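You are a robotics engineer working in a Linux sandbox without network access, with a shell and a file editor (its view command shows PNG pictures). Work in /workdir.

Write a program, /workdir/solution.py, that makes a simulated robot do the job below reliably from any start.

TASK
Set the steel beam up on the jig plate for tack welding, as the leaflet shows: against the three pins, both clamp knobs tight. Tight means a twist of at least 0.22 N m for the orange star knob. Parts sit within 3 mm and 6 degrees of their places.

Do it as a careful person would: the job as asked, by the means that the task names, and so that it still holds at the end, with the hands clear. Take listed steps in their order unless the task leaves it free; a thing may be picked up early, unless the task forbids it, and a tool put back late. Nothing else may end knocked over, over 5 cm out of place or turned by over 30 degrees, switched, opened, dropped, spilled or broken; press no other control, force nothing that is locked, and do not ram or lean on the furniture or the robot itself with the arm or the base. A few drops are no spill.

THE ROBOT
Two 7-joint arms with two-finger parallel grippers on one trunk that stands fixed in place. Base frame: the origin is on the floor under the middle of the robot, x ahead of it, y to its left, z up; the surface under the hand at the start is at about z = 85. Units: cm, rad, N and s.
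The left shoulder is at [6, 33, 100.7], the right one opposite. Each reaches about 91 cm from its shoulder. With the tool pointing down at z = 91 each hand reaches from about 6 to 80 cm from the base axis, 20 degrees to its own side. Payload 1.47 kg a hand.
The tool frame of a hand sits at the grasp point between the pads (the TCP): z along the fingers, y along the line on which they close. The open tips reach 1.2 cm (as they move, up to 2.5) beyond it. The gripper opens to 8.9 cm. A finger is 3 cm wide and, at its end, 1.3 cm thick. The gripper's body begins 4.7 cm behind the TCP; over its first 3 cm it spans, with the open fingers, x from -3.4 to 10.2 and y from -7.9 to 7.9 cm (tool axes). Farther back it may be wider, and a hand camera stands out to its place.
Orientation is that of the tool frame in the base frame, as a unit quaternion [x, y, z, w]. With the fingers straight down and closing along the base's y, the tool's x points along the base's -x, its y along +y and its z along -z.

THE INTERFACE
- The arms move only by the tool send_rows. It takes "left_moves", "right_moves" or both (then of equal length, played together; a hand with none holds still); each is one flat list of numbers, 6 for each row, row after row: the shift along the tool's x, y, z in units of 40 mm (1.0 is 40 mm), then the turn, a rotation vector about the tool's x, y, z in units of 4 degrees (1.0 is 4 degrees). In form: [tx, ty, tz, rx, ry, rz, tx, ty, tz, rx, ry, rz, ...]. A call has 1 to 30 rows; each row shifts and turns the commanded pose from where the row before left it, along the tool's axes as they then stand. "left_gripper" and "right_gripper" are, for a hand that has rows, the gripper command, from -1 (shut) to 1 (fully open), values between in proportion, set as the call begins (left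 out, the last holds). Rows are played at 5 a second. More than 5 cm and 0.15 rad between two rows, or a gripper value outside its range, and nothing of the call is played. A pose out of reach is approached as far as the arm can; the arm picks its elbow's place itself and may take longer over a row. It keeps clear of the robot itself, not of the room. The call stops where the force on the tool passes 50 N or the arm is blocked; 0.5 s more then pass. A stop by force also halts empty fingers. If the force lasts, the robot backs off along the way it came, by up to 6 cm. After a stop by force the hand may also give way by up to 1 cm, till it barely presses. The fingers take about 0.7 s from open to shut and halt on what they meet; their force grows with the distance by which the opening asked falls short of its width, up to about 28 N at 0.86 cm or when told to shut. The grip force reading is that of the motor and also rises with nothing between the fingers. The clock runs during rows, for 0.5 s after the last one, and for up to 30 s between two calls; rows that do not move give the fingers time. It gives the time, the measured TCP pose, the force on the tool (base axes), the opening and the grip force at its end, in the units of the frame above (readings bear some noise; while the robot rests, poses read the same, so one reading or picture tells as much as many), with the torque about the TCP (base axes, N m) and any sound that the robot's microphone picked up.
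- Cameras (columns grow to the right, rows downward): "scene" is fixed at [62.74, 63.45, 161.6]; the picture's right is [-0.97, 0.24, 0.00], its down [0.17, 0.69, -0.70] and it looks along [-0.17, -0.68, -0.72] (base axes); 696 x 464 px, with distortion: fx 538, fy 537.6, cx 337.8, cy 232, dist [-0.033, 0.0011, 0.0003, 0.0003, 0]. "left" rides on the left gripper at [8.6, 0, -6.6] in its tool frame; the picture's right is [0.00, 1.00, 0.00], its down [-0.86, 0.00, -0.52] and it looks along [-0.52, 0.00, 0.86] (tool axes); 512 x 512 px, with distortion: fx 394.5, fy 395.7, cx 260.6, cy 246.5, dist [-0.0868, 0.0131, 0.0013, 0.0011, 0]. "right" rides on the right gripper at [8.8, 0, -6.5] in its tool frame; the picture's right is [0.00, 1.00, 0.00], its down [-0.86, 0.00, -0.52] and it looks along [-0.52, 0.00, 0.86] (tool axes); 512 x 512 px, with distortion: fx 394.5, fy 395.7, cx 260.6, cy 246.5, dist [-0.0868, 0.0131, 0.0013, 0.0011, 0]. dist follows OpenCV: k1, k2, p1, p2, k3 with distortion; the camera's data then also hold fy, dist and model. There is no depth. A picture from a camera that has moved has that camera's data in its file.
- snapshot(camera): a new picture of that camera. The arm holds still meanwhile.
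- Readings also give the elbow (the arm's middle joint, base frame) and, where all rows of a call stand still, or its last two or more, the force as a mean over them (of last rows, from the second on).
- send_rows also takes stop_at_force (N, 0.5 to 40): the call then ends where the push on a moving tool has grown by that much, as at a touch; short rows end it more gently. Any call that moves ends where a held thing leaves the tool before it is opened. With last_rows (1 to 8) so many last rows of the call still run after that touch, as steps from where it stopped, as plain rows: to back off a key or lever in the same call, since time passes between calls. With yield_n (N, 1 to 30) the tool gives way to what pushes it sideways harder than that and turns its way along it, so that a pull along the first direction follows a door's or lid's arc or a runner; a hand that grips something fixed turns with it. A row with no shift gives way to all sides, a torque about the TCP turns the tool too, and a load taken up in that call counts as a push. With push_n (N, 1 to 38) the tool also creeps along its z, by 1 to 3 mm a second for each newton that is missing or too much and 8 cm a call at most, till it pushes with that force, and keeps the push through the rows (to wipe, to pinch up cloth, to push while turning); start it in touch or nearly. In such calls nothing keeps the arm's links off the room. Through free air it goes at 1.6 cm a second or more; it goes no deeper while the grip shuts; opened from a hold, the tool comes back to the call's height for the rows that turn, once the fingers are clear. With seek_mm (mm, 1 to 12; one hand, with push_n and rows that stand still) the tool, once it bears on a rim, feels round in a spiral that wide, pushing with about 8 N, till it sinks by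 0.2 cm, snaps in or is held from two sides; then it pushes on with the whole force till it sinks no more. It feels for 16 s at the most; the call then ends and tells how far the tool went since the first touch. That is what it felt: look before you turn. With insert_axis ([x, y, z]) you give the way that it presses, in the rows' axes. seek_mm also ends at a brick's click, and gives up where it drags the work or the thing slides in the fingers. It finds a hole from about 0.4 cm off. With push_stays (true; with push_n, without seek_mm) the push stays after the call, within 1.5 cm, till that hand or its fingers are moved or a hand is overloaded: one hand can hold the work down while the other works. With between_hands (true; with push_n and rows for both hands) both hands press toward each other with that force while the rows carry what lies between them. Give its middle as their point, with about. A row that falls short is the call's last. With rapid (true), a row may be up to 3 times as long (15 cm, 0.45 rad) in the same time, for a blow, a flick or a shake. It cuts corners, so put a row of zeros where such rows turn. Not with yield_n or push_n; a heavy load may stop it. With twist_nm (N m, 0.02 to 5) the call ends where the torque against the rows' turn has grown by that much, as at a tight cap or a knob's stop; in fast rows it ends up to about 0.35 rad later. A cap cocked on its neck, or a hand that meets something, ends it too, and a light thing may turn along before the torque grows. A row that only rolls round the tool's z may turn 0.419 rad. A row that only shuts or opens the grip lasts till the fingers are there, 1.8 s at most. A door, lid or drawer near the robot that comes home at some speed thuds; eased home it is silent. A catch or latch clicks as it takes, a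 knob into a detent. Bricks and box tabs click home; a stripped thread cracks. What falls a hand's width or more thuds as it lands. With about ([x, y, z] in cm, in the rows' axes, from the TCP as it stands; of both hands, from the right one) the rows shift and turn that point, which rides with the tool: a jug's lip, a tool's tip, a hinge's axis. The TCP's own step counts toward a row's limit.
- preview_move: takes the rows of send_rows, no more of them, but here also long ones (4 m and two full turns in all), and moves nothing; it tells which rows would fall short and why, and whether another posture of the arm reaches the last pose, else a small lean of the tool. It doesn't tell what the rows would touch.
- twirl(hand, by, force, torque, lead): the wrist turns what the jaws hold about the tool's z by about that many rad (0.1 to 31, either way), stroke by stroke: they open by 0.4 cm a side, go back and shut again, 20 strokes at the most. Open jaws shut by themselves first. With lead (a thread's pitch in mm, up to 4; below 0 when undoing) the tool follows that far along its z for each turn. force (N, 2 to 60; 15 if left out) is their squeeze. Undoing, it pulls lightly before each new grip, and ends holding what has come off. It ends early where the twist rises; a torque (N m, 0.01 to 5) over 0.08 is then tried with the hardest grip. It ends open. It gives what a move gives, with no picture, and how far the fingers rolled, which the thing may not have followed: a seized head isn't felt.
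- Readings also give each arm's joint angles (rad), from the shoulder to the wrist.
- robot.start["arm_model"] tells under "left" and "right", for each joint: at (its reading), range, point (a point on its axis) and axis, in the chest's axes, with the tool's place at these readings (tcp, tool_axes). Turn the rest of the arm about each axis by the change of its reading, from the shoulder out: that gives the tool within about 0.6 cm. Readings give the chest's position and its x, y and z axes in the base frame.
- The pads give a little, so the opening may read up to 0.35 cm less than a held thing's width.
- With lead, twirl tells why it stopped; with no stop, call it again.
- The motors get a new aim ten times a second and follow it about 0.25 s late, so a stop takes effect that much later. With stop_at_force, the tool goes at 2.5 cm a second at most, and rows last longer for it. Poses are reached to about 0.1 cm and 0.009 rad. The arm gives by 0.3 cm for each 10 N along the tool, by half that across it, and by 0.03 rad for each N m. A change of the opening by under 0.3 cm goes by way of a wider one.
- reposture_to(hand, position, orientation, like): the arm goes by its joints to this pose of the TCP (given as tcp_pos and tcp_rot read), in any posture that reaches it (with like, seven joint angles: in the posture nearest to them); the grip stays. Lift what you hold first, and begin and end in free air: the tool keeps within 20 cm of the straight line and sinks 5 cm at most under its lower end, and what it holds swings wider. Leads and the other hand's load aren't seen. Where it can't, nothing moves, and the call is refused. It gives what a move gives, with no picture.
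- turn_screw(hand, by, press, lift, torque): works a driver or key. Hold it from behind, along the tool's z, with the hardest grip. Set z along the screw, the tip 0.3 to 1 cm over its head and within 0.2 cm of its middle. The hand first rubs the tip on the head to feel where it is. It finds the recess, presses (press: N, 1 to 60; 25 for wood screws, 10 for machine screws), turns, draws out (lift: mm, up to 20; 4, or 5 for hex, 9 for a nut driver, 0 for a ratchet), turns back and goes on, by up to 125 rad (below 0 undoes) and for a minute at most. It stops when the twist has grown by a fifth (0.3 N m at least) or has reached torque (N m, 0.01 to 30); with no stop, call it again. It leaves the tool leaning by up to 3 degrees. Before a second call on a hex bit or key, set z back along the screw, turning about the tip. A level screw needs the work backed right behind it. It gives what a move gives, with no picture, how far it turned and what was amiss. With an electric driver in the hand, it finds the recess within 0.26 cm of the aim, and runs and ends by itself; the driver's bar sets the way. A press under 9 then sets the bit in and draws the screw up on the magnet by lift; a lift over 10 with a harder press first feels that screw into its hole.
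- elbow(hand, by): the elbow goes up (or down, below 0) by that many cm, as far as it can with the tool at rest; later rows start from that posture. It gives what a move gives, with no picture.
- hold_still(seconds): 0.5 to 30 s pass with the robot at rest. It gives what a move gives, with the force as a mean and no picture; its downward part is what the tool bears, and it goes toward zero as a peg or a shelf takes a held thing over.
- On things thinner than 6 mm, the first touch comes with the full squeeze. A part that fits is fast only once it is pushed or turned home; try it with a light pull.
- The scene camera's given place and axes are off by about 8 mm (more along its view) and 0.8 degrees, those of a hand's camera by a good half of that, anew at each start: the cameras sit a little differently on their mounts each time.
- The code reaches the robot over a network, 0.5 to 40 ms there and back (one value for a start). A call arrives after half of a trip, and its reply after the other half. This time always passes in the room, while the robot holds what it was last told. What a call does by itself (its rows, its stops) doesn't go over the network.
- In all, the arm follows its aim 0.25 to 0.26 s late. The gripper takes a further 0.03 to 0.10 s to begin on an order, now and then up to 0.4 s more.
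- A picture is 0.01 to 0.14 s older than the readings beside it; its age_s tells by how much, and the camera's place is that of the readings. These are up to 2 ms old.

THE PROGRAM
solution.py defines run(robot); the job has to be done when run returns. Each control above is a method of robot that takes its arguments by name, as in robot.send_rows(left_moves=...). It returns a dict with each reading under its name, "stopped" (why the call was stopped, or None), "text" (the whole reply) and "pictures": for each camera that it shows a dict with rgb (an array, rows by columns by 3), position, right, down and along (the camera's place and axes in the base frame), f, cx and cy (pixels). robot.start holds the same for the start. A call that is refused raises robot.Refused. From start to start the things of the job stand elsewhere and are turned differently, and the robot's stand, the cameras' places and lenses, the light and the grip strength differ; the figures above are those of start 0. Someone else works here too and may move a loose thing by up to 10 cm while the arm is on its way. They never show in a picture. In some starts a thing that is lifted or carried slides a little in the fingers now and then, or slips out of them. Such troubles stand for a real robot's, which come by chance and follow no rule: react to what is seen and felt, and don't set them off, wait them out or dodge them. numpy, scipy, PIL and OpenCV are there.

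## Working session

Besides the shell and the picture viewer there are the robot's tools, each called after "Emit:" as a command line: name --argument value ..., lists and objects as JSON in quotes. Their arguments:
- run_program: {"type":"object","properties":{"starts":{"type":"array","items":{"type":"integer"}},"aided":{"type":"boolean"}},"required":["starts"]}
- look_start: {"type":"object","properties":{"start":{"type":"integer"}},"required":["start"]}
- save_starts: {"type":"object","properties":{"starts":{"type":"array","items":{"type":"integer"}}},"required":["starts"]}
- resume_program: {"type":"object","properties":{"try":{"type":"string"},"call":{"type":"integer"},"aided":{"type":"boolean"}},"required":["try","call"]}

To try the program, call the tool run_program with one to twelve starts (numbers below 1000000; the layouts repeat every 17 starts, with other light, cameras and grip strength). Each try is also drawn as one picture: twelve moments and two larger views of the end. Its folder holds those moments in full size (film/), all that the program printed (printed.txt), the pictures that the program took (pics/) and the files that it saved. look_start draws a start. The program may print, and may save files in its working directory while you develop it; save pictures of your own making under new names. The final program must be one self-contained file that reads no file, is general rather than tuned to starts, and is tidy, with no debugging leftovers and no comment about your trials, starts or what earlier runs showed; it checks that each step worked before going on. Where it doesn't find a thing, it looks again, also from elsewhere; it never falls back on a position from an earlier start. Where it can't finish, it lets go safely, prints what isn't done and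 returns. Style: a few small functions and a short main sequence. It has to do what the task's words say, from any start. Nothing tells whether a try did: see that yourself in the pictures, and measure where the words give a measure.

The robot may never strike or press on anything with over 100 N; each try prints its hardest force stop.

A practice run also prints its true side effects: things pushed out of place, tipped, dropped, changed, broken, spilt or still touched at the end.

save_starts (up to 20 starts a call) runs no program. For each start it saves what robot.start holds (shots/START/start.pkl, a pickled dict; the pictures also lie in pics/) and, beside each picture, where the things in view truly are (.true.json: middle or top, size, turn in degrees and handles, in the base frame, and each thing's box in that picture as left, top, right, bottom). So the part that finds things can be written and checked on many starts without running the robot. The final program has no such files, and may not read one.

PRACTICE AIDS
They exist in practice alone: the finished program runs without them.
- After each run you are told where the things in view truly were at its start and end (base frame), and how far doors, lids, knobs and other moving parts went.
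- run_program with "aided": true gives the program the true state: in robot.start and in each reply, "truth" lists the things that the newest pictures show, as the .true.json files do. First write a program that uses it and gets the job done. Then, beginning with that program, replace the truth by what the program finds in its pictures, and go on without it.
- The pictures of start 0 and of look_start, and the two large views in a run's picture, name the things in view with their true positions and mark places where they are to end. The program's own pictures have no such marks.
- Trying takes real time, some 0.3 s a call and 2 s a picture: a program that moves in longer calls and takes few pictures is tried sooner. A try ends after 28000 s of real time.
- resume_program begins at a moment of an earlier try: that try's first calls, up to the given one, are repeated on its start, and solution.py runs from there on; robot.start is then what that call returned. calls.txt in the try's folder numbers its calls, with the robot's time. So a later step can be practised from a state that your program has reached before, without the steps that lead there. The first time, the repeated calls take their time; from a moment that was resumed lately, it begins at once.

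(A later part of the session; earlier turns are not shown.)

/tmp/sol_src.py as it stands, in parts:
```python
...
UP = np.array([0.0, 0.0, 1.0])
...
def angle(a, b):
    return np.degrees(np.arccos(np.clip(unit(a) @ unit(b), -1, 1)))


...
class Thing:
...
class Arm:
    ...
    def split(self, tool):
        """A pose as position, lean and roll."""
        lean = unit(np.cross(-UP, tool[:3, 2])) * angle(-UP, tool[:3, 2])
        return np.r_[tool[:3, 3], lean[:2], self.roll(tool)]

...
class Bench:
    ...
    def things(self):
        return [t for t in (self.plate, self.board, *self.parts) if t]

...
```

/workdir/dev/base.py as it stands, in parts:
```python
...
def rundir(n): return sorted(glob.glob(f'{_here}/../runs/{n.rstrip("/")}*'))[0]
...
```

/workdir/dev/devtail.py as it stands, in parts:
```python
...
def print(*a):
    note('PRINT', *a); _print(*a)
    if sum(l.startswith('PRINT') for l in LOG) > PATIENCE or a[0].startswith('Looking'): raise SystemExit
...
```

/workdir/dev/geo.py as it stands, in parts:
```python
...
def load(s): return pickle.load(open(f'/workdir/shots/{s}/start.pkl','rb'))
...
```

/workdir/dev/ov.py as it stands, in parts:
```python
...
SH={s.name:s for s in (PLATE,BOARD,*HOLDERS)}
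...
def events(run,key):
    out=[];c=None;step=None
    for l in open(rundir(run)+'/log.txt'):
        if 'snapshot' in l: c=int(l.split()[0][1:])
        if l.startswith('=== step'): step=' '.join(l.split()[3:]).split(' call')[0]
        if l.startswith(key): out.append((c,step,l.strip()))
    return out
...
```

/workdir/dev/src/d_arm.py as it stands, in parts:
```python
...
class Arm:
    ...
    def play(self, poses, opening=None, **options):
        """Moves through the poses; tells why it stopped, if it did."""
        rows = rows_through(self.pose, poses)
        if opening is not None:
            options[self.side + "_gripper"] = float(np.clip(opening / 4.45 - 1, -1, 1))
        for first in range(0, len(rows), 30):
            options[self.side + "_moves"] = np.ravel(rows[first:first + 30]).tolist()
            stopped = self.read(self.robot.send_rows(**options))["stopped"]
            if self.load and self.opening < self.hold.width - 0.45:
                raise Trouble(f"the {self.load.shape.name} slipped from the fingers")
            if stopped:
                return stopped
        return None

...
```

```bash
cd /workdir/dev; for r in 017_start8 017_start6 017_start9; do echo $r; grep -B3 "PRINT Trying" ../runs/$r/log.txt | grep -v "^--\|^travel\|snapshot" | sed 's/ J\[[^]]*\]//; s/send_rows //; s/^ *//' | cut -c1-260; done; cat > t20.py <<'EOF'
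from ov import *
for run in sys.argv[1:]:
    out=[]
    for c,step,l in events(run,'load'):
        d=pickle.load(open(f'{rundir(run)}/o{c:03d}.pkl','rb')); things=[Thing(SH[n],p,f) for n,p,f in d['things']]
        th=min(things[2:],key=lambda t:norm(t.centre-d['tool'][:3,3]))
        tr=min(d['truth'],key=lambda x:norm(x['centre']-th.centre)); e=(tr['centre']-th.centre)
        px=float(l.split('px')[1].split()[0])
        if norm(e)>.17 or px>4 or abs(tr['tilt']-angle(th.pose[:3,2],UP))%178>2: print(run,c,step,e@d['tool'][:3,:3],'tilt %s/%.0f'%(tr['tilt'],angle(th.pose[:3,2],UP)),l[5:])
EOF
python t20.py 017_start5 017_start6 017_start8 017_start9
```

```text
017_start8
#136 t314.4 n4 {'stop_at_force': 25} p[50.55, 4.83, 91.15] F[1.2, 0.3, -3.3] T[0.0, 0.0, -0.03] w5.58 e127 stops so far: 2
#137 t318.7 n18 {} p[71.2, 17.74, 93.07] F[-0.9, 0.5, -0.7] T[-0.01, -0.02, 0.04] w0.00 e116 stops so far: 2 | stopped in row 17 (left hand): the held thing left the tool; the commanded pose is now the measured one
PRINT Trying again: the wide flange slipped from the fingers.
#202 t447.4 n4 {'stop_at_force': 25} p[56.24, -20.72, 93.48] F[-0.3, -0.2, -1.0] T[-0.01, 0.0, -0.01] w0.60 e116 stops so far: 2
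#203 t450.6 n22 {} p[60.05, -7.35, 95.92] F[0.6, 1.4, 0.7] T[-0.06, 0.05, 0.02] w0.00 e122 stops so far: 2 | stopped in row 11 (left hand): the held thing left the tool; the commanded pose is now the measured one
PRINT Trying again: the gusset slipped from the fingers.
lay down [-0.   -5.72  0.3 ] [ 48.83  -3.67  89.36   0.    -0.   280.64]
#232 t544.7 n20 {} p[50.1, -4.81, 92.69] F[0.5, -0.3, -0.6] T[0.0, 0.02, 0.02] w0.00 e124 stops so far: 2 | stopped in row 17 (left hand): the held thing left the tool; the commanded pose is now the measured one
PRINT Trying again: the gusset slipped from the fingers.
#254 t616.8 n22 {'left_gripper': 1.0} p[52.51, -4.8, 98.27] F[0.6, 0.0, -0.2] T[-0.01, -0.01, 0.02] w8.85 e123 stops so far: 2
examine gusset [50.67 -5.63 87.32] tilt 89.58 0.63
PRINT Trying again: there is no way to get hold of the gusset.
017_start6
#148 t336.2 n4 {'stop_at_force': 25} p[58.23, -10.73, 92.43] F[-1.0, -0.3, -3.4] T[0.02, -0.02, -0.01] w0.59 e115 stops so far: 2
#149 t338.6 n22 {} p[60.11, -3.77, 94.47] F[0.1, 1.4, -0.3] T[-0.09, 0.04, -0.02] w0.00 e118 stops so far: 2 | stopped in row 8 (left hand): the held thing left the tool; the commanded pose is now the measured one
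PRINT Trying again: the web slipped from the fingers.
017_start9
follow star knob [ 0.05 -0.05  0.  ] -0.12 0.09
follow star knob [-0.01 -0.86  0.  ] 3.16 0.14
take star knob [0. 0. 0.] 0.07
PRINT Trying again: the star knob is not where it was.
follow star knob [ 0.01 -0.01  0.  ] 0.03 0.04
follow star knob [-0.45  0.28  0.  ] 0.23 0.11
take star knob [0. 0. 0.] 0.03
PRINT Trying again: the star knob is not where it was.
017_start6 168 web [ 0.   -0.01 -0.17] tilt 1/0 [ 0.16  0.03 -0.05] [ 0.08  0.51 -0.06] px 3.93 0.53 0.84
017_start6 186 gusset [-0.35  0.04  0.34] tilt 4/0 [-0.18  0.02  0.02] [-0.03 -0.76  0.04] px 3.58 0.36 0.62
017_start6 203 gusset [-0.3  -0.01  0.43] tilt 3/0 [-0.17  0.03  0.1 ] [-0.04 -0.82  0.05] px 2.35 0.26 0.53
017_start6 222 heel post [-0.21 -0.03  0.03] tilt 1/0 [ 0.06 -0.   -0.07] [ 0.01 -0.66  0.  ] px 0.38 0.62 0.63
017_start9 170 gusset [-0.16 -0.04  0.44] tilt 2/0 [0.11 0.04 0.26] [-0.05  1.31  0.09] px 5.93 0.26 0.43
```

```bash
cd /workdir/dev; ls; wc -l src/*.py; cat src/a_*.py src/b_*.py
```

```text
base.py
build.py
cal0.py
cal15.npy
cal15b.npy
devtail.py
geo.py
lg
m1.py
m2.py
m3.py
ov.py
sheet.py
src
src_v1
sub.py
t1.py
t10.py
t11.py
t12.py
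t13.py
t14.py
t15.py
t16.py
t17.py
t18.py
t19.py
t2.py
t20.py
t3.py
t4.py
t5.py
t6.py
t7.py
t8.py
t9.py
w15.pkl
x1.py
x2.py
x3.py
x4.py
x5.py
xlib.py
  110 src/a_geometry.py
  216 src/b_shapes.py
  248 src/c_vision.py
  146 src/d_arm.py
  313 src/e_bench.py
  204 src/f_grasps.py
  153 src/g_handling.py
   88 src/h_plate.py
  221 src/i_job.py
 1699 total
"""Sets a steel beam up on a jig plate and clamps it, in the order of the leaflet.

Every part is known by its shape. The hand camera is calibrated on the plate's rings, parts are
found by fitting their edges to pictures, and each part is carried, felt into its place and checked.
Lengths are in cm; a pose is a 4 x 4 matrix in the base frame.
"""
import contextlib
import functools
import itertools
from dataclasses import dataclass

import cv2
import numpy as np
from numpy.linalg import inv, norm
from scipy.spatial import ConvexHull
from scipy.spatial.transform import Rotation


class Trouble(Exception):
    """A step did not work out."""


# ---------------------------------------------------------------- geometry

UP = np.array([0.0, 0.0, 1.0])


def shift(x=0.0, y=0.0, z=0.0):
    pose = np.eye(4)
    pose[:3, 3] = x, y, z
    return pose


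def twist(step):
    """The pose given by a shift and a rotation vector."""
    pose = shift(*step[:3])
    pose[:3, :3] = cv2.Rodrigues(np.array(step[3:], float))[0]
    return pose


def turn(x=0.0, y=0.0, z=0.0):
    """A rotation vector in degrees, as a pose."""
    return twist([0, 0, 0, *np.radians([x, y, z])])


def about(point, motion):
    return shift(*point) @ motion @ shift(*-np.asarray(point))


def carry(pose, points):
    """Some points, moved by a pose (or by each of many)."""
    return np.asarray(points, float) @ pose[..., :3, :3].swapaxes(-1, -2) + (pose[:3, 3] if pose.ndim == 2 else pose[:, None, :3, 3])


def unit(v):
    return v / (norm(v, axis=-1, keepdims=True) + 1e-12)


def rotvec(pose):
    return Rotation.from_matrix(pose[:3, :3]).as_rotvec()


def heading(pose):
    return np.degrees(np.arctan2(pose[1, 0], pose[0, 0]))


def angle(a, b):
    return np.degrees(np.arccos(np.clip(unit(a) @ unit(b), -1, 1)))


def grid(*axes):
    return np.array(list(itertools.product(*axes)), float)


def circle(radius, z, x=0.0, y=0.0, sides=24):
    a = np.linspace(0, 2 * np.pi, sides, endpoint=False)
    return np.c_[x + radius * np.cos(a), y + radius * np.sin(a), np.full(sides, z)]


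def rectangle(xs, ys, z):
    return grid(xs, ys, [z])[[0, 1, 3, 2]]


def barrel(radius, z0, z1, x=0.0, y=0.0):
    return np.vstack([circle(radius, z, x, y, 10) for z in (z0, z1)])


def faces(corners):
    """The planes that bound the convex hull of some points, always twelve of them."""
    planes = np.unique(ConvexHull(corners).equations.round(5), axis=0)
    return np.resize(planes, (12, 4))


def depth_outside(points, solids):
    """How far each point is outside the nearest solid (below 0: inside)."""
    heights = np.c_[points, np.ones(len(points))] @ solids.reshape(-1, 4).T
    return heights.reshape(len(points), -1, 12).max(2).min(1)


def hidden(points, eye, solids):
    """Which points a solid hides from the eye."""
    planes = solids.reshape(-1, 4)
    here = (points @ planes[:, :3].T + planes[:, 3] + 0.03).reshape(len(points), -1, 12)
    there = (planes[:, :3] @ eye + planes[:, 3] + 0.03).reshape(-1, 12)
    crossing = here / (here - there + 1e-9)
    enter = np.where(here >= there, crossing, 0).max(2).clip(0)
    leave = np.where(here < there, crossing, 1).min(2).clip(max=1)
    return (leave > enter).any(1)


# ---------------------------------------------------------------- the things, by their shapes

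def edge_points(loops, spacing=0.3):
    """Points along closed outlines, and the direction of the outline at each."""
    points, tangents = [], []
    for loop in loops:
        sides = [loop] if len(loop) == 2 else zip(loop, np.roll(loop, -1, axis=0))
        for a, b in sides:
            count = max(1, round(norm(b - a) / spacing))
            points += [a + (b - a) * (i + 0.5) / count for i in range(count)]
            tangents += [unit(b - a)] * count
    return np.array(points), np.array(tangents)


def prism(outline, through):
    """The edges of an outline drawn out along a vector."""
    outline = np.array(outline, float)
    return [outline, outline + through] + [np.array([p, p + through]) for p in outline]


class Shape:
    """Convex blocks, visible edges and round sides (radius, bottom, top) of a kind of thing."""

    def __init__(self, name, blocks, edges, rounds=(), folds=1, flips=False, spacing=0.3):
        self.name, self.blocks, self.rounds, self.folds = name, blocks, rounds, folds
        self.corners = np.vstack(blocks)
        self.solids = np.array([faces(b) for b in blocks])
        self.points, self.tangents = edge_points(edges, spacing)
        self.centre = (self.corners.min(0) + self.corners.max(0)) / 2
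        self.cloud = np.vstack([self.corners, self.points])
        self.radius = norm(self.corners - self.centre, axis=1).max()
        self.symmetries = np.array([turn(z=yaw) @ about(self.centre, turn(x=flip))
                                    for flip in (0, 180)[:1 + flips] for yaw in range(0, 360, 360 // (folds or 24))])

    def outline(self, eye):
        """Edge points and their directions, with the round sides as they look from the eye."""
        points, tangents = [self.points], [self.tangents]
        for radius, z0, z1 in self.rounds:
            spread = np.arccos(min(1.0, radius / (norm(eye[:2]) + 1e-9)))
            for a in np.arctan2(eye[1], eye[0]) + np.array([-spread, spread]):
                side = grid([radius * np.cos(a)], [radius * np.sin(a)], np.arange(z0 + 0.15, z1, 0.25))
                points.append(side)
                tangents.append(np.tile(UP, (len(side), 1)))
        return np.vstack(points), np.vstack(tangents)


PIN_HOLES = [(-5, 7.5), (5, 7.5), (-10, 2.5)]
POST_HOLES = [(-5, -7.5), (5, -7.5)]
STUDS = [(-5, -2.5), (5, -2.5)]
STUD_TOP = 3.7
PLATE_THICKNESS, BOARD_THICKNESS = 1.9, 2.0
HALF_BEAM = 8.68
NOTCH = 7.35


def plate_shape():
    rings = [circle(r, 0, *at) for at in PIN_HOLES + POST_HOLES for r in (0.91, 1.65)]
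    studs = [barrel(r, 0, top, *at) for at in STUDS for r, top in ((0.42, STUD_TOP), (0.75, 0.5))]
    rim = rectangle((-12.5, 12.5), (-10, 10), 0)
    return Shape("jig plate", [grid((-12.5, 12.5), (-10, 10), (-PLATE_THICKNESS, 0))] + studs, rings + [rim], spacing=1.0)


def board_shape():
    rails = [grid((x - 0.4, x + 0.4), ys, (0, 0.9)) for x in (-12.6, 0.55) for ys in ((8.1, 12.9), (-2.2, -0.2))]
    props = [grid((x - 0.9, x + 0.9), (-4.5, -3.6), (0, 1.4)) for x in (7.5, 12.5)]
    return Shape("parts board", [grid((-16, 16), (-14.5, 14.5), (-BOARD_THICKNESS, 0))] + rails + props,
                 [rectangle((-16, 16), (-14.5, 14.5), 0)], folds=2, spacing=0.6)


def turned_shape(name, *steps):
    """Round steps on a shank with a tapered end."""
    rounds = [(0.77, -1.2, 0), *steps]
    rims = [circle(r, z) for r, z0, z1 in rounds for z in (z0, z1)] + [circle(0.6, -1.4)]
    return Shape(name, [barrel(*r) for r in ((0.77, -1.4, 0), *steps)], rims, rounds, folds=0)


def flange_shape(name, half_width, slot_at):
    xs, ys = (-HALF_BEAM, HALF_BEAM), (-half_width, half_width)
    slots = [rectangle((x - 1.28, x + 1.28), (-0.39, 0.39), z) for x in (-slot_at, slot_at) for z in (0, 0.6)]
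    return Shape(name, [grid(xs, ys, (0, 0.6))], prism(rectangle(xs, ys, 0), 0.6 * UP) + slots, folds=2, flips=True)


def web_shape():
    half = [(2.3, 0), (2.3, -0.5), (4.7, -0.5), (4.7, 0), (HALF_BEAM, 0), (HALF_BEAM, 4.5), (7.75, 4.5),
            (7.7, 2.3), (7.0, 2.3), (6.95, 4.5), (3.4, 4.5), (3.4, 4.95), (1.0, 4.95), (1.0, 4.5)]
    outline = [(x, -0.3, z) for x, z in half + [(-x, z) for x, z in half[::-1]]]
    blocks = [((-HALF_BEAM, HALF_BEAM), (0, 2.3)), ((-6.95, 6.95), (2.3, 4.5))]
    for s in (-1, 1):
        blocks += [((7.7 * s, HALF_BEAM * s), (2.3, 4.5)), ((s, 3.4 * s), (4.5, 4.95)), ((2.3 * s, 4.7 * s), (-0.5, 0))]
    return Shape("web", [grid(xs, (-0.3, 0.3), zs) for xs, zs in blocks], prism(outline, [0, 0.6, 0]), folds=2)


def gusset_shape():
    half = [(0.35, 2.3), (0.35, 0), (2.7, 0), (2.7, 0.3), (1.3, 4.4)]
    outline = np.array([(-0.3, y, z) for y, z in half + [(-y, z) for y, z in half[::-1]]])
    return Shape("gusset", [np.vstack([outline, outline + [0.6, 0, 0]])], prism(outline, [0.6, 0, 0]),
                 folds=2, spacing=0.2)


def strap_shape():
    outline = [(-1.08, y, z) for y, z in [(-6.2, 0), (3.35, 0), (3.35, -1.4), (4.25, -1.4), (4.25, 1), (-6.2, 1)]]
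    holes = [circle(0.48, z, 0, y, 16) for y in (0, -5) for z in (0, 1)]
    blocks = [grid((-1.08, 1.08), (-6.2, 4.25), (0, 1)), grid((-1.08, 1.08), (3.35, 4.25), (-1.4, 0))]
    return Shape("clamp strap", blocks, prism(outline, [2.16, 0, 0]) + holes)


def knob_shape():
    a = np.radians(np.arange(0, 360, 7.5))
    off = (a + np.pi / 6) % (np.pi / 3) - np.pi / 6
    rims = [circle(0.88, 0)]
    for lobe, z in ((0.67, 2.58), (0.7, 1.25)):
        radius = 1.03 * np.cos(off) + np.sqrt(lobe ** 2 - (1.03 * np.sin(off)) ** 2)
        rims.append(np.c_[radius * np.cos(a), radius * np.sin(a), np.full(len(a), z)])
    blocks = [barrel(0.88, 0, 1.25), np.vstack([circle(1.7, z, sides=6) for z in (1.25, 2.6)])]
    return Shape("star knob", blocks, rims, [(0.88, 0, 1.25)], folds=6)


def slab_shape(name, corners):
    return Shape(name, [corners], [corners], spacing=5.0)


PLATE, BOARD = plate_shape(), board_shape()
PIN = turned_shape("locating pin", (1.21, 0.02, 2.98))
POST = turned_shape("heel post", (1.13, 0.04, 2.0), (0.37, 2.0, 2.75))
WIDE, NARROW = flange_shape("wide flange", 2.8, 3.5), flange_shape("narrow flange", 1.39, 2.2)
WEB, GUSSET, STRAP, KNOB = web_shape(), gusset_shape(), strap_shape(), knob_shape()


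@dataclass(eq=False)
class Thing:
    shape: Shape
    pose: np.ndarray
    fitted: bool = False

    @property
    def solids(self):
        return self.shape.solids @ inv(self.pose)

    @property
    def corners(self):
        return carry(self.pose, self.shape.corners)

    @property
    def cloud(self):
        return carry(self.pose, self.shape.cloud)

    @property
    def centre(self):
        return carry(self.pose, self.shape.centre)


def tip_depth(opening):
    """How far the fingertips reach beyond the TCP."""
    return np.sqrt(5.9 ** 2 - (opening / 2 - 0.8) ** 2) - 3.41


def finger_blocks(opening):
    """Pads and linkages in the tool frame, each as its eight corners."""
    inner, tip = opening / 2, tip_depth(opening)
    blocks = []
    for side in (-1, 1):
        pad = grid((-1.55, 1.55), (inner, inner + 1.35), (tip - 4.3, tip))
        link = np.vstack([rectangle((-1.7, 1.7), (inner + 0.1, inner + 1.7), tip - 3.6),
                          rectangle((-1.7, 1.7), (min(inner + 0.6, 2.0), max(inner + 3.6, 5.6)), tip - 7.2)])
        blocks += [pad * [1, side, 1], link * [1, side, 1]]
    return blocks


@functools.cache
def hand_shape(opening):
    """Fingers, palm, camera and wrist in the tool frame."""
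    blocks = finger_blocks(opening) + [grid((-3.4, 3.4), (-7.9, 7.9), (-12, -4.7)),
                                       grid((3, 11.3), (-3.5, 3.5), (-11, -4.7)),
                                       grid((-5.6, 5.6), (-5.6, 5.6), (-30, -8))]
    lines = [np.array(pair) for block in blocks for pair in itertools.combinations(block, 2)]
    return Shape("hand", blocks, lines, spacing=1.2)


def gap(one, other):
    """About how far two things are apart (below 0: they overlap)."""
    return min(depth_outside(a.cloud, b.solids).min() for a, b in ((one, other), (other, one)))


def mismatch(shape, pose, other):
    """How far the farthest corner of a shape moves from one pose to another, whichever way round it is taken."""
    change = inv(pose) @ other @ shape.symmetries - np.eye(4)
    return norm(change[:, :3, :3] @ shape.corners.T + change[:, :3, 3:], axis=1).max(1).min()


class Relief:
    """How high some things stand, as a map of the room before the robot."""
    CELL, CORNER, SIZE = 0.2, np.array([0, -70]), np.array([600, 750])

    def __init__(self, things):
        self.maps = {0: np.zeros(self.SIZE[::-1], np.float32)}
        for thing in things:
            for block, planes in zip(thing.shape.blocks, thing.solids):
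                self.add(carry(thing.pose, block), planes[planes[:, 2] > 0.05])

    def cells(self, points):
        return np.rint((points[..., :2] - self.CORNER) / self.CELL).astype(np.int32)

    def add(self, corners, roofs):
        covered = cv2.fillConvexPoly(np.zeros(self.SIZE[::-1], np.uint8), cv2.convexHull(self.cells(corners)), 1)
        rows, columns = np.nonzero(covered)
        places = np.c_[columns, rows] * self.CELL + self.CORNER
        tops = (-(places @ roofs[:, :2].T + roofs[:, 3]) / roofs[:, 2]).min(1).clip(max=corners[:, 2].max())
        self.maps[0][rows, columns] = np.maximum(self.maps[0][rows, columns], tops)

    def depths(self, points, margin=0):
        """How far each point is below the highest thing within a margin round it."""
        if margin not in self.maps:
            disc = cv2.getStructuringElement(cv2.MORPH_ELLIPSE, (2 * round(margin / self.CELL) + 1,) * 2)
            self.maps[margin] = cv2.dilate(self.maps[0], disc)
        cells = self.cells(points).clip(0, self.SIZE - 1)
        return self.maps[margin][cells[..., 1], cells[..., 0]] - points[..., 2]
```

```bash
cd /workdir/dev; cat src/c_*.py src/d_*.py
```

```text
# ---------------------------------------------------------------- seeing

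class View:
    """One picture: where it was taken from, its colour gradients, and the fingers that show in it."""

    def __init__(self, picture, mount=None, tool=None, opening=0.0):
        axes = np.array([picture["right"], picture["down"], picture["along"]], float).T
        self.stated = shift(*picture["position"])
        self.stated[:3, :3] = Rotation.from_matrix(axes).as_matrix()
        self.mount = np.eye(4) if mount is None else mount
        self.focus = np.array([picture["f"], picture.get("fy", picture["f"])])
        self.middle = np.array([picture["cx"], picture["cy"]])
        self.dist = picture.get("dist", np.zeros(5))
        self.colour = cv2.GaussianBlur(np.asarray(picture["rgb"], np.float32), (0, 0), 0.8)
        self.size = np.array(self.colour.shape[1::-1])
        self.slopes = [cv2.Sobel(self.colour, cv2.CV_32F, 1 - i, i, scale=1 / 8) for i in (0, 1)]
        gx, gy = self.slopes
        power = (gx * gx + gy * gy).sum(2)
        self.faint = float(np.clip(2.5 * np.sqrt(np.percentile(power, 40)), 3.0, 7.0))
        doubled = np.dstack([(gx * gx - gy * gy).sum(2), 2 * (gx * gy).sum(2)])
        self.edges = doubled / (power + (2 * self.faint) ** 2)[..., None]
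        self.tool = tool  #dbg
        self.finger_corners = [] if tool is None else [carry(tool, b) for b in finger_blocks(opening)]
        self.fingers = np.reshape([faces(b) - [0, 0, 0, 0.12] for b in self.finger_corners], (-1, 12, 4))

    @property
    def camera(self):
        return self.stated @ self.mount

    def project(self, points, camera=None):
        local = carry(inv(self.camera if camera is None else camera), points)
        x, y = np.moveaxis((local[..., :2] / local[..., 2:].clip(0.1)).clip(-1.3, 1.3), -1, 0)
        k1, k2, p1, p2, k3 = self.dist
        r2 = x * x + y * y
        bend = 1 + r2 * (k1 + r2 * (k2 + r2 * k3))
        u = x * bend + 2 * p1 * x * y + p2 * (r2 + 2 * x * x)
        v = y * bend + p1 * (r2 + 2 * y * y) + 2 * p2 * x * y
        return np.stack([u, v], -1) * self.focus + self.middle

    def shows(self, points, solids=()):
        pixels = self.project(points)
        seen = ((pixels > 4) & (pixels < self.size - 5)).all(-1)
        blockers = np.concatenate([self.fingers, *solids])
        if seen.any() and len(blockers):
            seen[seen] = ~hidden(points[seen], self.camera[:3, 3], blockers)
        return seen

    def trace(self, thing, others):
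        """The thing's visible edge points (in its own frame), their pixels and their normals in the picture."""
        points, tangents = thing.shape.outline(carry(inv(thing.pose), self.camera[:3, 3]))
        solids = [thing.solids] + [t.solids for t in others if t is not thing]
        seen = self.shows(carry(thing.pose, points), solids)
        points, tangents = points[seen], tangents[seen]
        pixels = self.project(carry(thing.pose, points))
        along = unit(self.project(carry(thing.pose, points + 0.02 * tangents)) - pixels)
        return points, pixels, along[:, ::-1] * [1, -1]

    def strange_edges(self, known, blur):
        """The edges that no known thing accounts for, spread out, and where the fingers leave the view free."""
        strange, free = np.ones(self.size[::-1], np.float32), np.ones(self.size[::-1], np.float32)
        for thing in known:
            for pixel in self.trace(thing, known)[1]:
                cv2.circle(strange, np.rint(pixel).astype(int).tolist(), 3, 0, -1)
        for block in self.finger_corners:
            outline = cv2.convexHull(self.project(block).astype(np.int32))
            cv2.polylines(cv2.fillConvexPoly(free, outline, 0), [outline], True, 0, 9)
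        spread = cv2.GaussianBlur(self.edges * (strange * free)[..., None], (0, 0), blur)
        spread /= np.hypot(norm(spread, axis=2), 0.6 / (1 + blur))[..., None]
        return np.dstack([spread, free])

    def nearest_edges(self, pixels, normals, reach):
        """How far along each normal the likeliest edge lies, and how clear it is (0 to 1)."""
        steps = np.arange(-reach - 0.5, reach + 0.6, 0.25)
        spots = pixels[:, None] + normals[:, None] * steps[:, None]
        gx, gy = (sample(g, spots, cv2.INTER_CUBIC) for g in self.slopes)
        nx, ny = normals.T[:, :, None, None]
        across, along = norm(gx * nx + gy * ny, axis=2), norm(gx * ny - gy * nx, axis=2)
        peak = (across >= np.roll(across, 1, 1)) & (across >= np.roll(across, -1, 1)) & (across > 1.7 * along)
        peak[:, [0, -1]] = False
        clear = peak * across ** 2 / (across ** 2 + self.faint ** 2)
        best = (clear * across ** 0.3 * np.exp(-0.5 * (steps / reach) ** 2)).argmax(1)
        return steps[best], clear[np.arange(len(best)), best]

    def best_offset(self, pixels, normals, reach):
        """The shift in the picture that lays an outline best on the edges there."""
        offsets = grid(*[np.arange(-reach, reach + 1, 1.5)] * 2)
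        nx, ny = normals.T
        found = sample(self.edges, pixels + offsets[:, None])
        score = (found * np.c_[nx * nx - ny * ny, 2 * nx * ny]).sum(2).mean(1)
        return offsets[np.argmax(score - 0.02 * norm(offsets, axis=1) / reach)]


def sample(image, pixels, method=cv2.INTER_LINEAR):
    return cv2.remap(image, np.asarray(pixels, np.float32), None, method)


RESTING = np.array([1, 1, 0, 0, 0, 0.2])
LOOSE = np.array([1, 1, 0.5, 0.2, 0.2, 0.2])
MOUNT = np.array([0.5, 0.5, 0.5, 0.01, 0.01, 0.01])
FIXED = np.zeros(6)


def align(things, views, others, spread, frame=None, mount_spread=FIXED, capture=0, reaches=(4, 3, 2, 2)):
    """Moves things, as one body, and perhaps the camera's mount till their edges lie on those in the views.

    spread says how far the body may be off, along and about the axes of frame (level, if none is given).
    """
    frame = shift(*things[0].centre) if frame is None else frame
    poses, mount = [t.pose for t in things], views[0].mount.copy()
    scale = np.r_[spread, mount_spread]
    if len(things) == 1 and not things[0].shape.folds and abs(frame[:3, 2] @ poses[0][:3, 2]) > 0.9:
        scale[5] = 0
    free = np.flatnonzero(scale)

    def settle(x):
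        step = np.zeros(12)
        step[free] = x * scale[free]
        for thing, pose in zip(things, poses):
            thing.pose = frame @ twist(step[:6]) @ inv(frame) @ pose
        if mount_spread.any():
            views[0].mount[:] = mount @ twist(step[6:])

    def misfit(x):
        settle(x)
        return np.concatenate([((v.project(carry(t.pose, points)) - found) * normals).sum(1)
                               for v, t, points, found, normals, _ in matches])

    x = np.zeros(len(free))
    for number, reach in enumerate(reaches):
        matches = match_edges(things, views, others, reach, capture if number == 0 else 0)
        if not matches:
            break
        clear = np.concatenate([m[-1] for m in matches])
        first = misfit(x)
        slopes = np.array([misfit(x + 1e-3 * e) - first for e in np.eye(len(x))]).T / 1e-3
        change, weight = np.zeros(len(x)), 0.3 * clear
        for width in (2.0, 1.0, 0.5, 0.3, 0.3):
            normal = slopes.T * weight
            change = -np.linalg.solve(normal @ slopes + np.eye(len(x)), normal @ first + x)
            weight = 0.3 * clear / (1 + ((first + slopes @ change) / (width * reach)) ** 2)
        x = x + change
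        settle(x)


def match_edges(things, views, others, reach, capture):
    """For each thing in each view: edge points, where they were found, their normals and how clear they are."""
    matches = []
    for view in views:
        traces = [(t, *view.trace(t, others)) for t in things]
        traces = [t for t in traces if len(t[1]) >= 8]
        offset = np.zeros(2)
        if capture and traces:
            offset = view.best_offset(*(np.vstack([t[i] for t in traces]) for i in (2, 3)), capture)
        for thing, points, pixels, normals in traces:
            distance, clear = view.nearest_edges(pixels + offset, normals, reach)
            matches.append((view, thing, points, pixels + offset + normals * distance[:, None], normals, clear))
    return matches


def agreement(things, views, others):
    """The share of the things' visible edges that the views show where they should be."""
    clear = [m[-1] for m in match_edges(things, views, others, 1.0, 0)]
    return float(np.concatenate(clear).sum() / (sum(map(len, clear)) + 6)) if clear else 0.0


class EdgeField:
    """How clearly some views show an edge at each point of a box over the bench, for any direction of that edge."""

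    def __init__(self, views, centre, half, heights, cell, known=(), relief=None):
        steps = np.arange(-half, half, cell)
        self.cell, self.corner = cell, np.array([centre[0] - half, centre[1] - half, heights[0]])
        self.size, self.sights, self.layers = np.array([len(steps), len(steps), len(heights)]), [], {}
        points = np.stack(np.meshgrid(heights, centre[1] + steps, centre[0] + steps, indexing="ij")[::-1], -1)
        points, seen = points.reshape(-1, len(steps), 3), 0
        for view in views:
            local = carry(inv(view.camera), points).astype(np.float32)
            blur = 0.45 * cell * view.focus[0] / norm(view.camera[:3, 3] - centre)
            cosine, sine, free = cv2.split(sample(view.strange_edges(known, blur), view.project(points)))
            self.sights.append((view.camera[:3, :3], *cv2.split(local[..., :2] / local[..., 2:].clip(1)), cosine, sine))
            seen = seen + free
        self.scale = 100 / (0.5 + np.maximum(seen, 0.6 * len(views)))
        if relief:
            self.scale *= relief.depths(points) < 0

    def along(self, way):
        """The clearness in per cent of edges that run along a vector of whole numbers; below 0 where edges cross it."""
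        way = max(tuple(way), tuple(-w for w in way))
        if way not in self.layers:
            total = 0
            for axes, x, y, cosine, sine in self.sights:
                tx, ty, tz = (unit(np.array(way)) @ axes).tolist()
                u, v = tx - x * tz, ty - y * tz
                total = total + (cosine * (v * v - u * u) - 2 * sine * u * v) / (u * u + v * v + 0.1)
            self.layers[way] = (total * self.scale).astype(np.int16).reshape(self.size[::-1])
        return self.layers[way]

    def best_place(self, points, tangents):
        """The shift that lays edge points best on the edges in the box, with its score."""
        cells = np.rint(points / self.cell).astype(int)
        low = cells.min(0)
        nx, ny, nz = (self.size - (cells.max(0) - low)).tolist()
        if min(nx, ny, nz) < 1:
            return 0.0, self.corner
        total = np.zeros((nz, ny, nx), np.int16)
        for (x, y, z), way in zip((cells - low).tolist(), np.rint(3 * tangents).astype(int).tolist()):
            total += self.along(way)[z:z + nz, y:y + ny, x:x + nx]
        at = np.unravel_index(total.argmax(), total.shape)
        return total[at] / (100 * (len(points) + 10)), self.corner + self.cell * (at[::-1] - low)

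    def search(self, shape, tilts=(np.eye(4),), count=1):
        """The likeliest poses, with their scores, of a shape that is tilted in one of some ways and turned any way."""
        found, distinct = [], []
        for tilt in tilts:
            points, tangents = seen_from_above(shape, tilt)
            span = 360 / (shape.folds or 360) if abs(tilt[2, 2]) > 0.999 else 360
            for yaw in np.arange(0, span, min(90 * self.cell / shape.radius, 12)):
                spin = turn(z=yaw)
                score, place = self.best_place(carry(spin, points), carry(spin, tangents))
                found.append((score, shift(*place) @ spin @ tilt))
        for score, pose in sorted(found, key=lambda f: -f[0]):
            if all(mismatch(shape, pose, other) > 1 for _, other in distinct):
                distinct.append((score, pose))
            if len(distinct) == count:
                break
        return distinct


def seen_from_above(shape, tilt):
    """Some of the edge points of a tilted shape that show from all round above it."""
    points, tangents = shape.outline(100 * tilt[2, :3])
    eyes = carry(inv(tilt), circle(40, 100, sides=4))
    kept = np.flatnonzero(sum(hidden(points, eye, shape.solids) for eye in eyes) <= 1)
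    kept = kept[::1 + len(kept) // (90 if shape.radius < 12 else 250)]
    return carry(tilt, points[kept]), carry(tilt, tangents[kept])


@functools.cache
def all_tilts(shape):
    """Enough tilts of a shape to come near to any way in which it can lie."""
    n = np.arange(1500)
    z, a = 1 - (2 * n + 1) / len(n), 2.39996 * n
    ups = np.vstack([np.eye(3)[::-1], -np.eye(3), np.c_[np.sqrt(1 - z * z)[:, None] * np.c_[np.cos(a), np.sin(a)], z]])
    corners, tilts, known = shape.corners - shape.centre, [], np.full((1, len(shape.corners)), np.inf)
    for up in ups:
        if np.ptp(corners @ up) < 8 and abs(known - corners @ up).max(1).min() > min(0.9, 0.25 * shape.radius):
            known = np.vstack([known] + [corners @ (up @ s[:3, :3]) for s in shape.symmetries])
            tilts.append(turn(*unit(np.cross(up, UP) + [1e-6, 0, 0]) * angle(up, UP)))
    return tilts
# ---------------------------------------------------------------- the arms

DOWN = turn(x=180)
HAND, CRANK, STRETCH = 24.68, 7.6, 64.87
CAMERA_SLANT = np.radians(31)
CAMERA_AT = np.array([8.7, 0, -6.55])


def raised(pose, height):
    return shift(z=height) @ pose


def moved(pose, offset):
    return shift(*offset) @ pose


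def eased(count):
    """Shares of a way, for about that many rows at full speed, that start and end gently."""
    pace = np.r_[0.45, np.ones(max(int(np.ceil(count - 0.9)), 0)), 0.45]
    return np.cumsum(pace) / pace.sum()


def rows_through(start, poses):
    """The rows that take the tool from a pose through some others."""
    rows = []
    for before, pose in zip([start, *poses], poses):
        step = inv(before) @ pose
        count = int(max(norm(step[:3, 3]) / 4.9, norm(rotvec(step)) / 0.148)) + 1
        part = twist([0, 0, 0, *rotvec(step) / count])[:3, :3]
        rows += [np.r_[step[:3, 3] @ np.linalg.matrix_power(part, i) / 4, rotvec(step) / np.radians(4)] / count
                 for i in range(count)]
    return rows


class Arm:
    """One arm with its gripper, its camera and what it holds."""

    def __init__(self, robot, side):
        self.robot, self.side = robot, side
        self.shoulder = np.add(robot.start["chest position"], robot.start["arm_model"][side]["point"][0])
        self.outward = np.sign(self.shoulder[1])
        self.mount = np.eye(4)
        self.load = self.hold = None
        self.read(robot.start)

    def read(self, reply):
        self.pose = shift(*reply[self.side + "_tcp_pos"])
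        self.pose[:3, :3] = Rotation.from_quat(reply[self.side + "_tcp_rot"]).as_matrix()
        self.opening = reply[self.side + "_gripper_width"]
        self.joints = np.array(reply[self.side + "_joint angles"])
        self.force = np.array(reply[self.side + "_force"])
        if self.load:
            self.load.pose = self.pose @ inv(self.hold.tool)
        return reply

    @property
    def hand(self):
        return Thing(hand_shape(round(self.opening, 1)), self.pose)

    def spare_reach(self, tool):
        """How much farther the arm could stretch at this pose (or at each of many)."""
        axis = tool[..., :3, 2]
        wrist = tool[..., :3, 3] - HAND * axis - self.shoulder
        return STRETCH - np.hypot((wrist * axis).sum(-1), norm(np.cross(wrist, axis), axis=-1) - CRANK)

    @property
    def easy_roll(self):
        return np.clip(self.roll(self.pose), 60, 300)

    def bearing(self, position):
        back = self.shoulder - position
        return np.degrees(np.arctan2(back[..., 1], back[..., 0]))

    def roll(self, tool):
        """The hand's turn about its axis. The wrist cannot pass 0, where the camera is toward the shoulder."""
        x = tool[..., :2, 0] + tool[..., :2, 2] * tool[..., 2:3, 0] / (1.0001 - tool[..., 2:3, 2])
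        return (np.degrees(np.arctan2(x[..., 1], x[..., 0])) - self.bearing(tool[..., :3, 3])) % 360

    def split(self, tool):
        """A pose as position, lean and roll."""
        lean = unit(np.cross(-UP, tool[:3, 2])) * angle(-UP, tool[:3, 2])
        return np.r_[tool[:3, 3], lean[:2], self.roll(tool)]

    def join(self, q):
        return shift(*q[:3]) @ turn(*q[3:5]) @ turn(z=q[5] + self.bearing(q[:3])) @ DOWN

    def within_reach(self, tool, pivot=None):
        """The pose, leaning outward as far as the arm needs."""
        if pivot is None:
            pivot = (tool @ inv(self.hold.tool))[:3, 3] if self.load else carry(tool, 2 * UP)
        lean = about(pivot, turn(*0.5 * unit(np.cross(pivot - self.shoulder, UP))))
        for _ in range(90):
            if self.spare_reach(tool) > 0.4:
                break
            tool = lean @ tool
        return tool

    def viewpoint(self, target, distance, roll):
        """The pose from which the camera looks at a point."""
        tool = self.join(np.r_[target, 0, 0, roll])
        aimed_at = CAMERA_AT + distance * np.array([-np.sin(CAMERA_SLANT), 0, np.cos(CAMERA_SLANT)])
        return self.within_reach(tool @ shift(*-aimed_at), target)

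    def way(self, start, goal, step):
        """Poses from one to another, a row apart."""
        a, b = self.split(start), self.split(goal)
        swing = norm([*(b - a)[3:5], b[5] + self.bearing(b[:3]) - a[5] - self.bearing(a[:3])
                      - 360 * round((self.bearing(b[:3]) - self.bearing(a[:3])) / 360)])
        return [self.join(a + (b - a) * s) for s in eased(max(norm(b[:3] - a[:3]) / step, swing / 7.5))]

    def play(self, poses, opening=None, **options):
        """Moves through the poses; tells why it stopped, if it did."""
        rows = rows_through(self.pose, poses)
        if opening is not None:
            options[self.side + "_gripper"] = float(np.clip(opening / 4.45 - 1, -1, 1))
        for first in range(0, len(rows), 30):
            options[self.side + "_moves"] = np.ravel(rows[first:first + 30]).tolist()
            stopped = self.read(self.robot.send_rows(**options))["stopped"]
            if self.load and self.opening < self.hold.width - 0.45:
                raise Trouble(f"the {self.load.shape.name} slipped from the fingers")
            if stopped:
                return stopped
        return None

    def go(self, goal, step, **options):
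        """Moves straight to a pose, by so much per row, leaning on the way if it must."""
        return self.play([self.within_reach(p) for p in self.way(self.pose, goal, step)], **options)

    def slide(self, offset, step=2.0, **options):
        """Shifts the tool by so much per row."""
        count = max(1, int(np.ceil(norm(offset) / step)))
        return self.play([moved(self.pose, offset * (i + 1) / count) for i in range(count)], **options)

    def face_forward(self):
        """Takes the posture in which the elbow leans toward the hand; the hand comes back to its pose."""
        toward = np.radians(self.bearing(self.pose[:3, 3]) % 360 - 180)
        like = [-self.outward * toward, 0.2, 0, 1.6, 0, 1.4, self.joints[6]]
        self.read(self.robot.reposture_to(hand=self.side, position=self.pose[:3, 3].tolist(), like=list(map(float, like)),
                                          orientation=Rotation.from_matrix(self.pose[:3, :3]).as_quat().tolist()))

    def set_opening(self, opening):
        self.play([self.pose], opening)

    def look(self):
        picture = self.robot.snapshot(camera=self.side)["pictures"][self.side]
        return View(picture, self.mount, self.pose, self.opening)
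```

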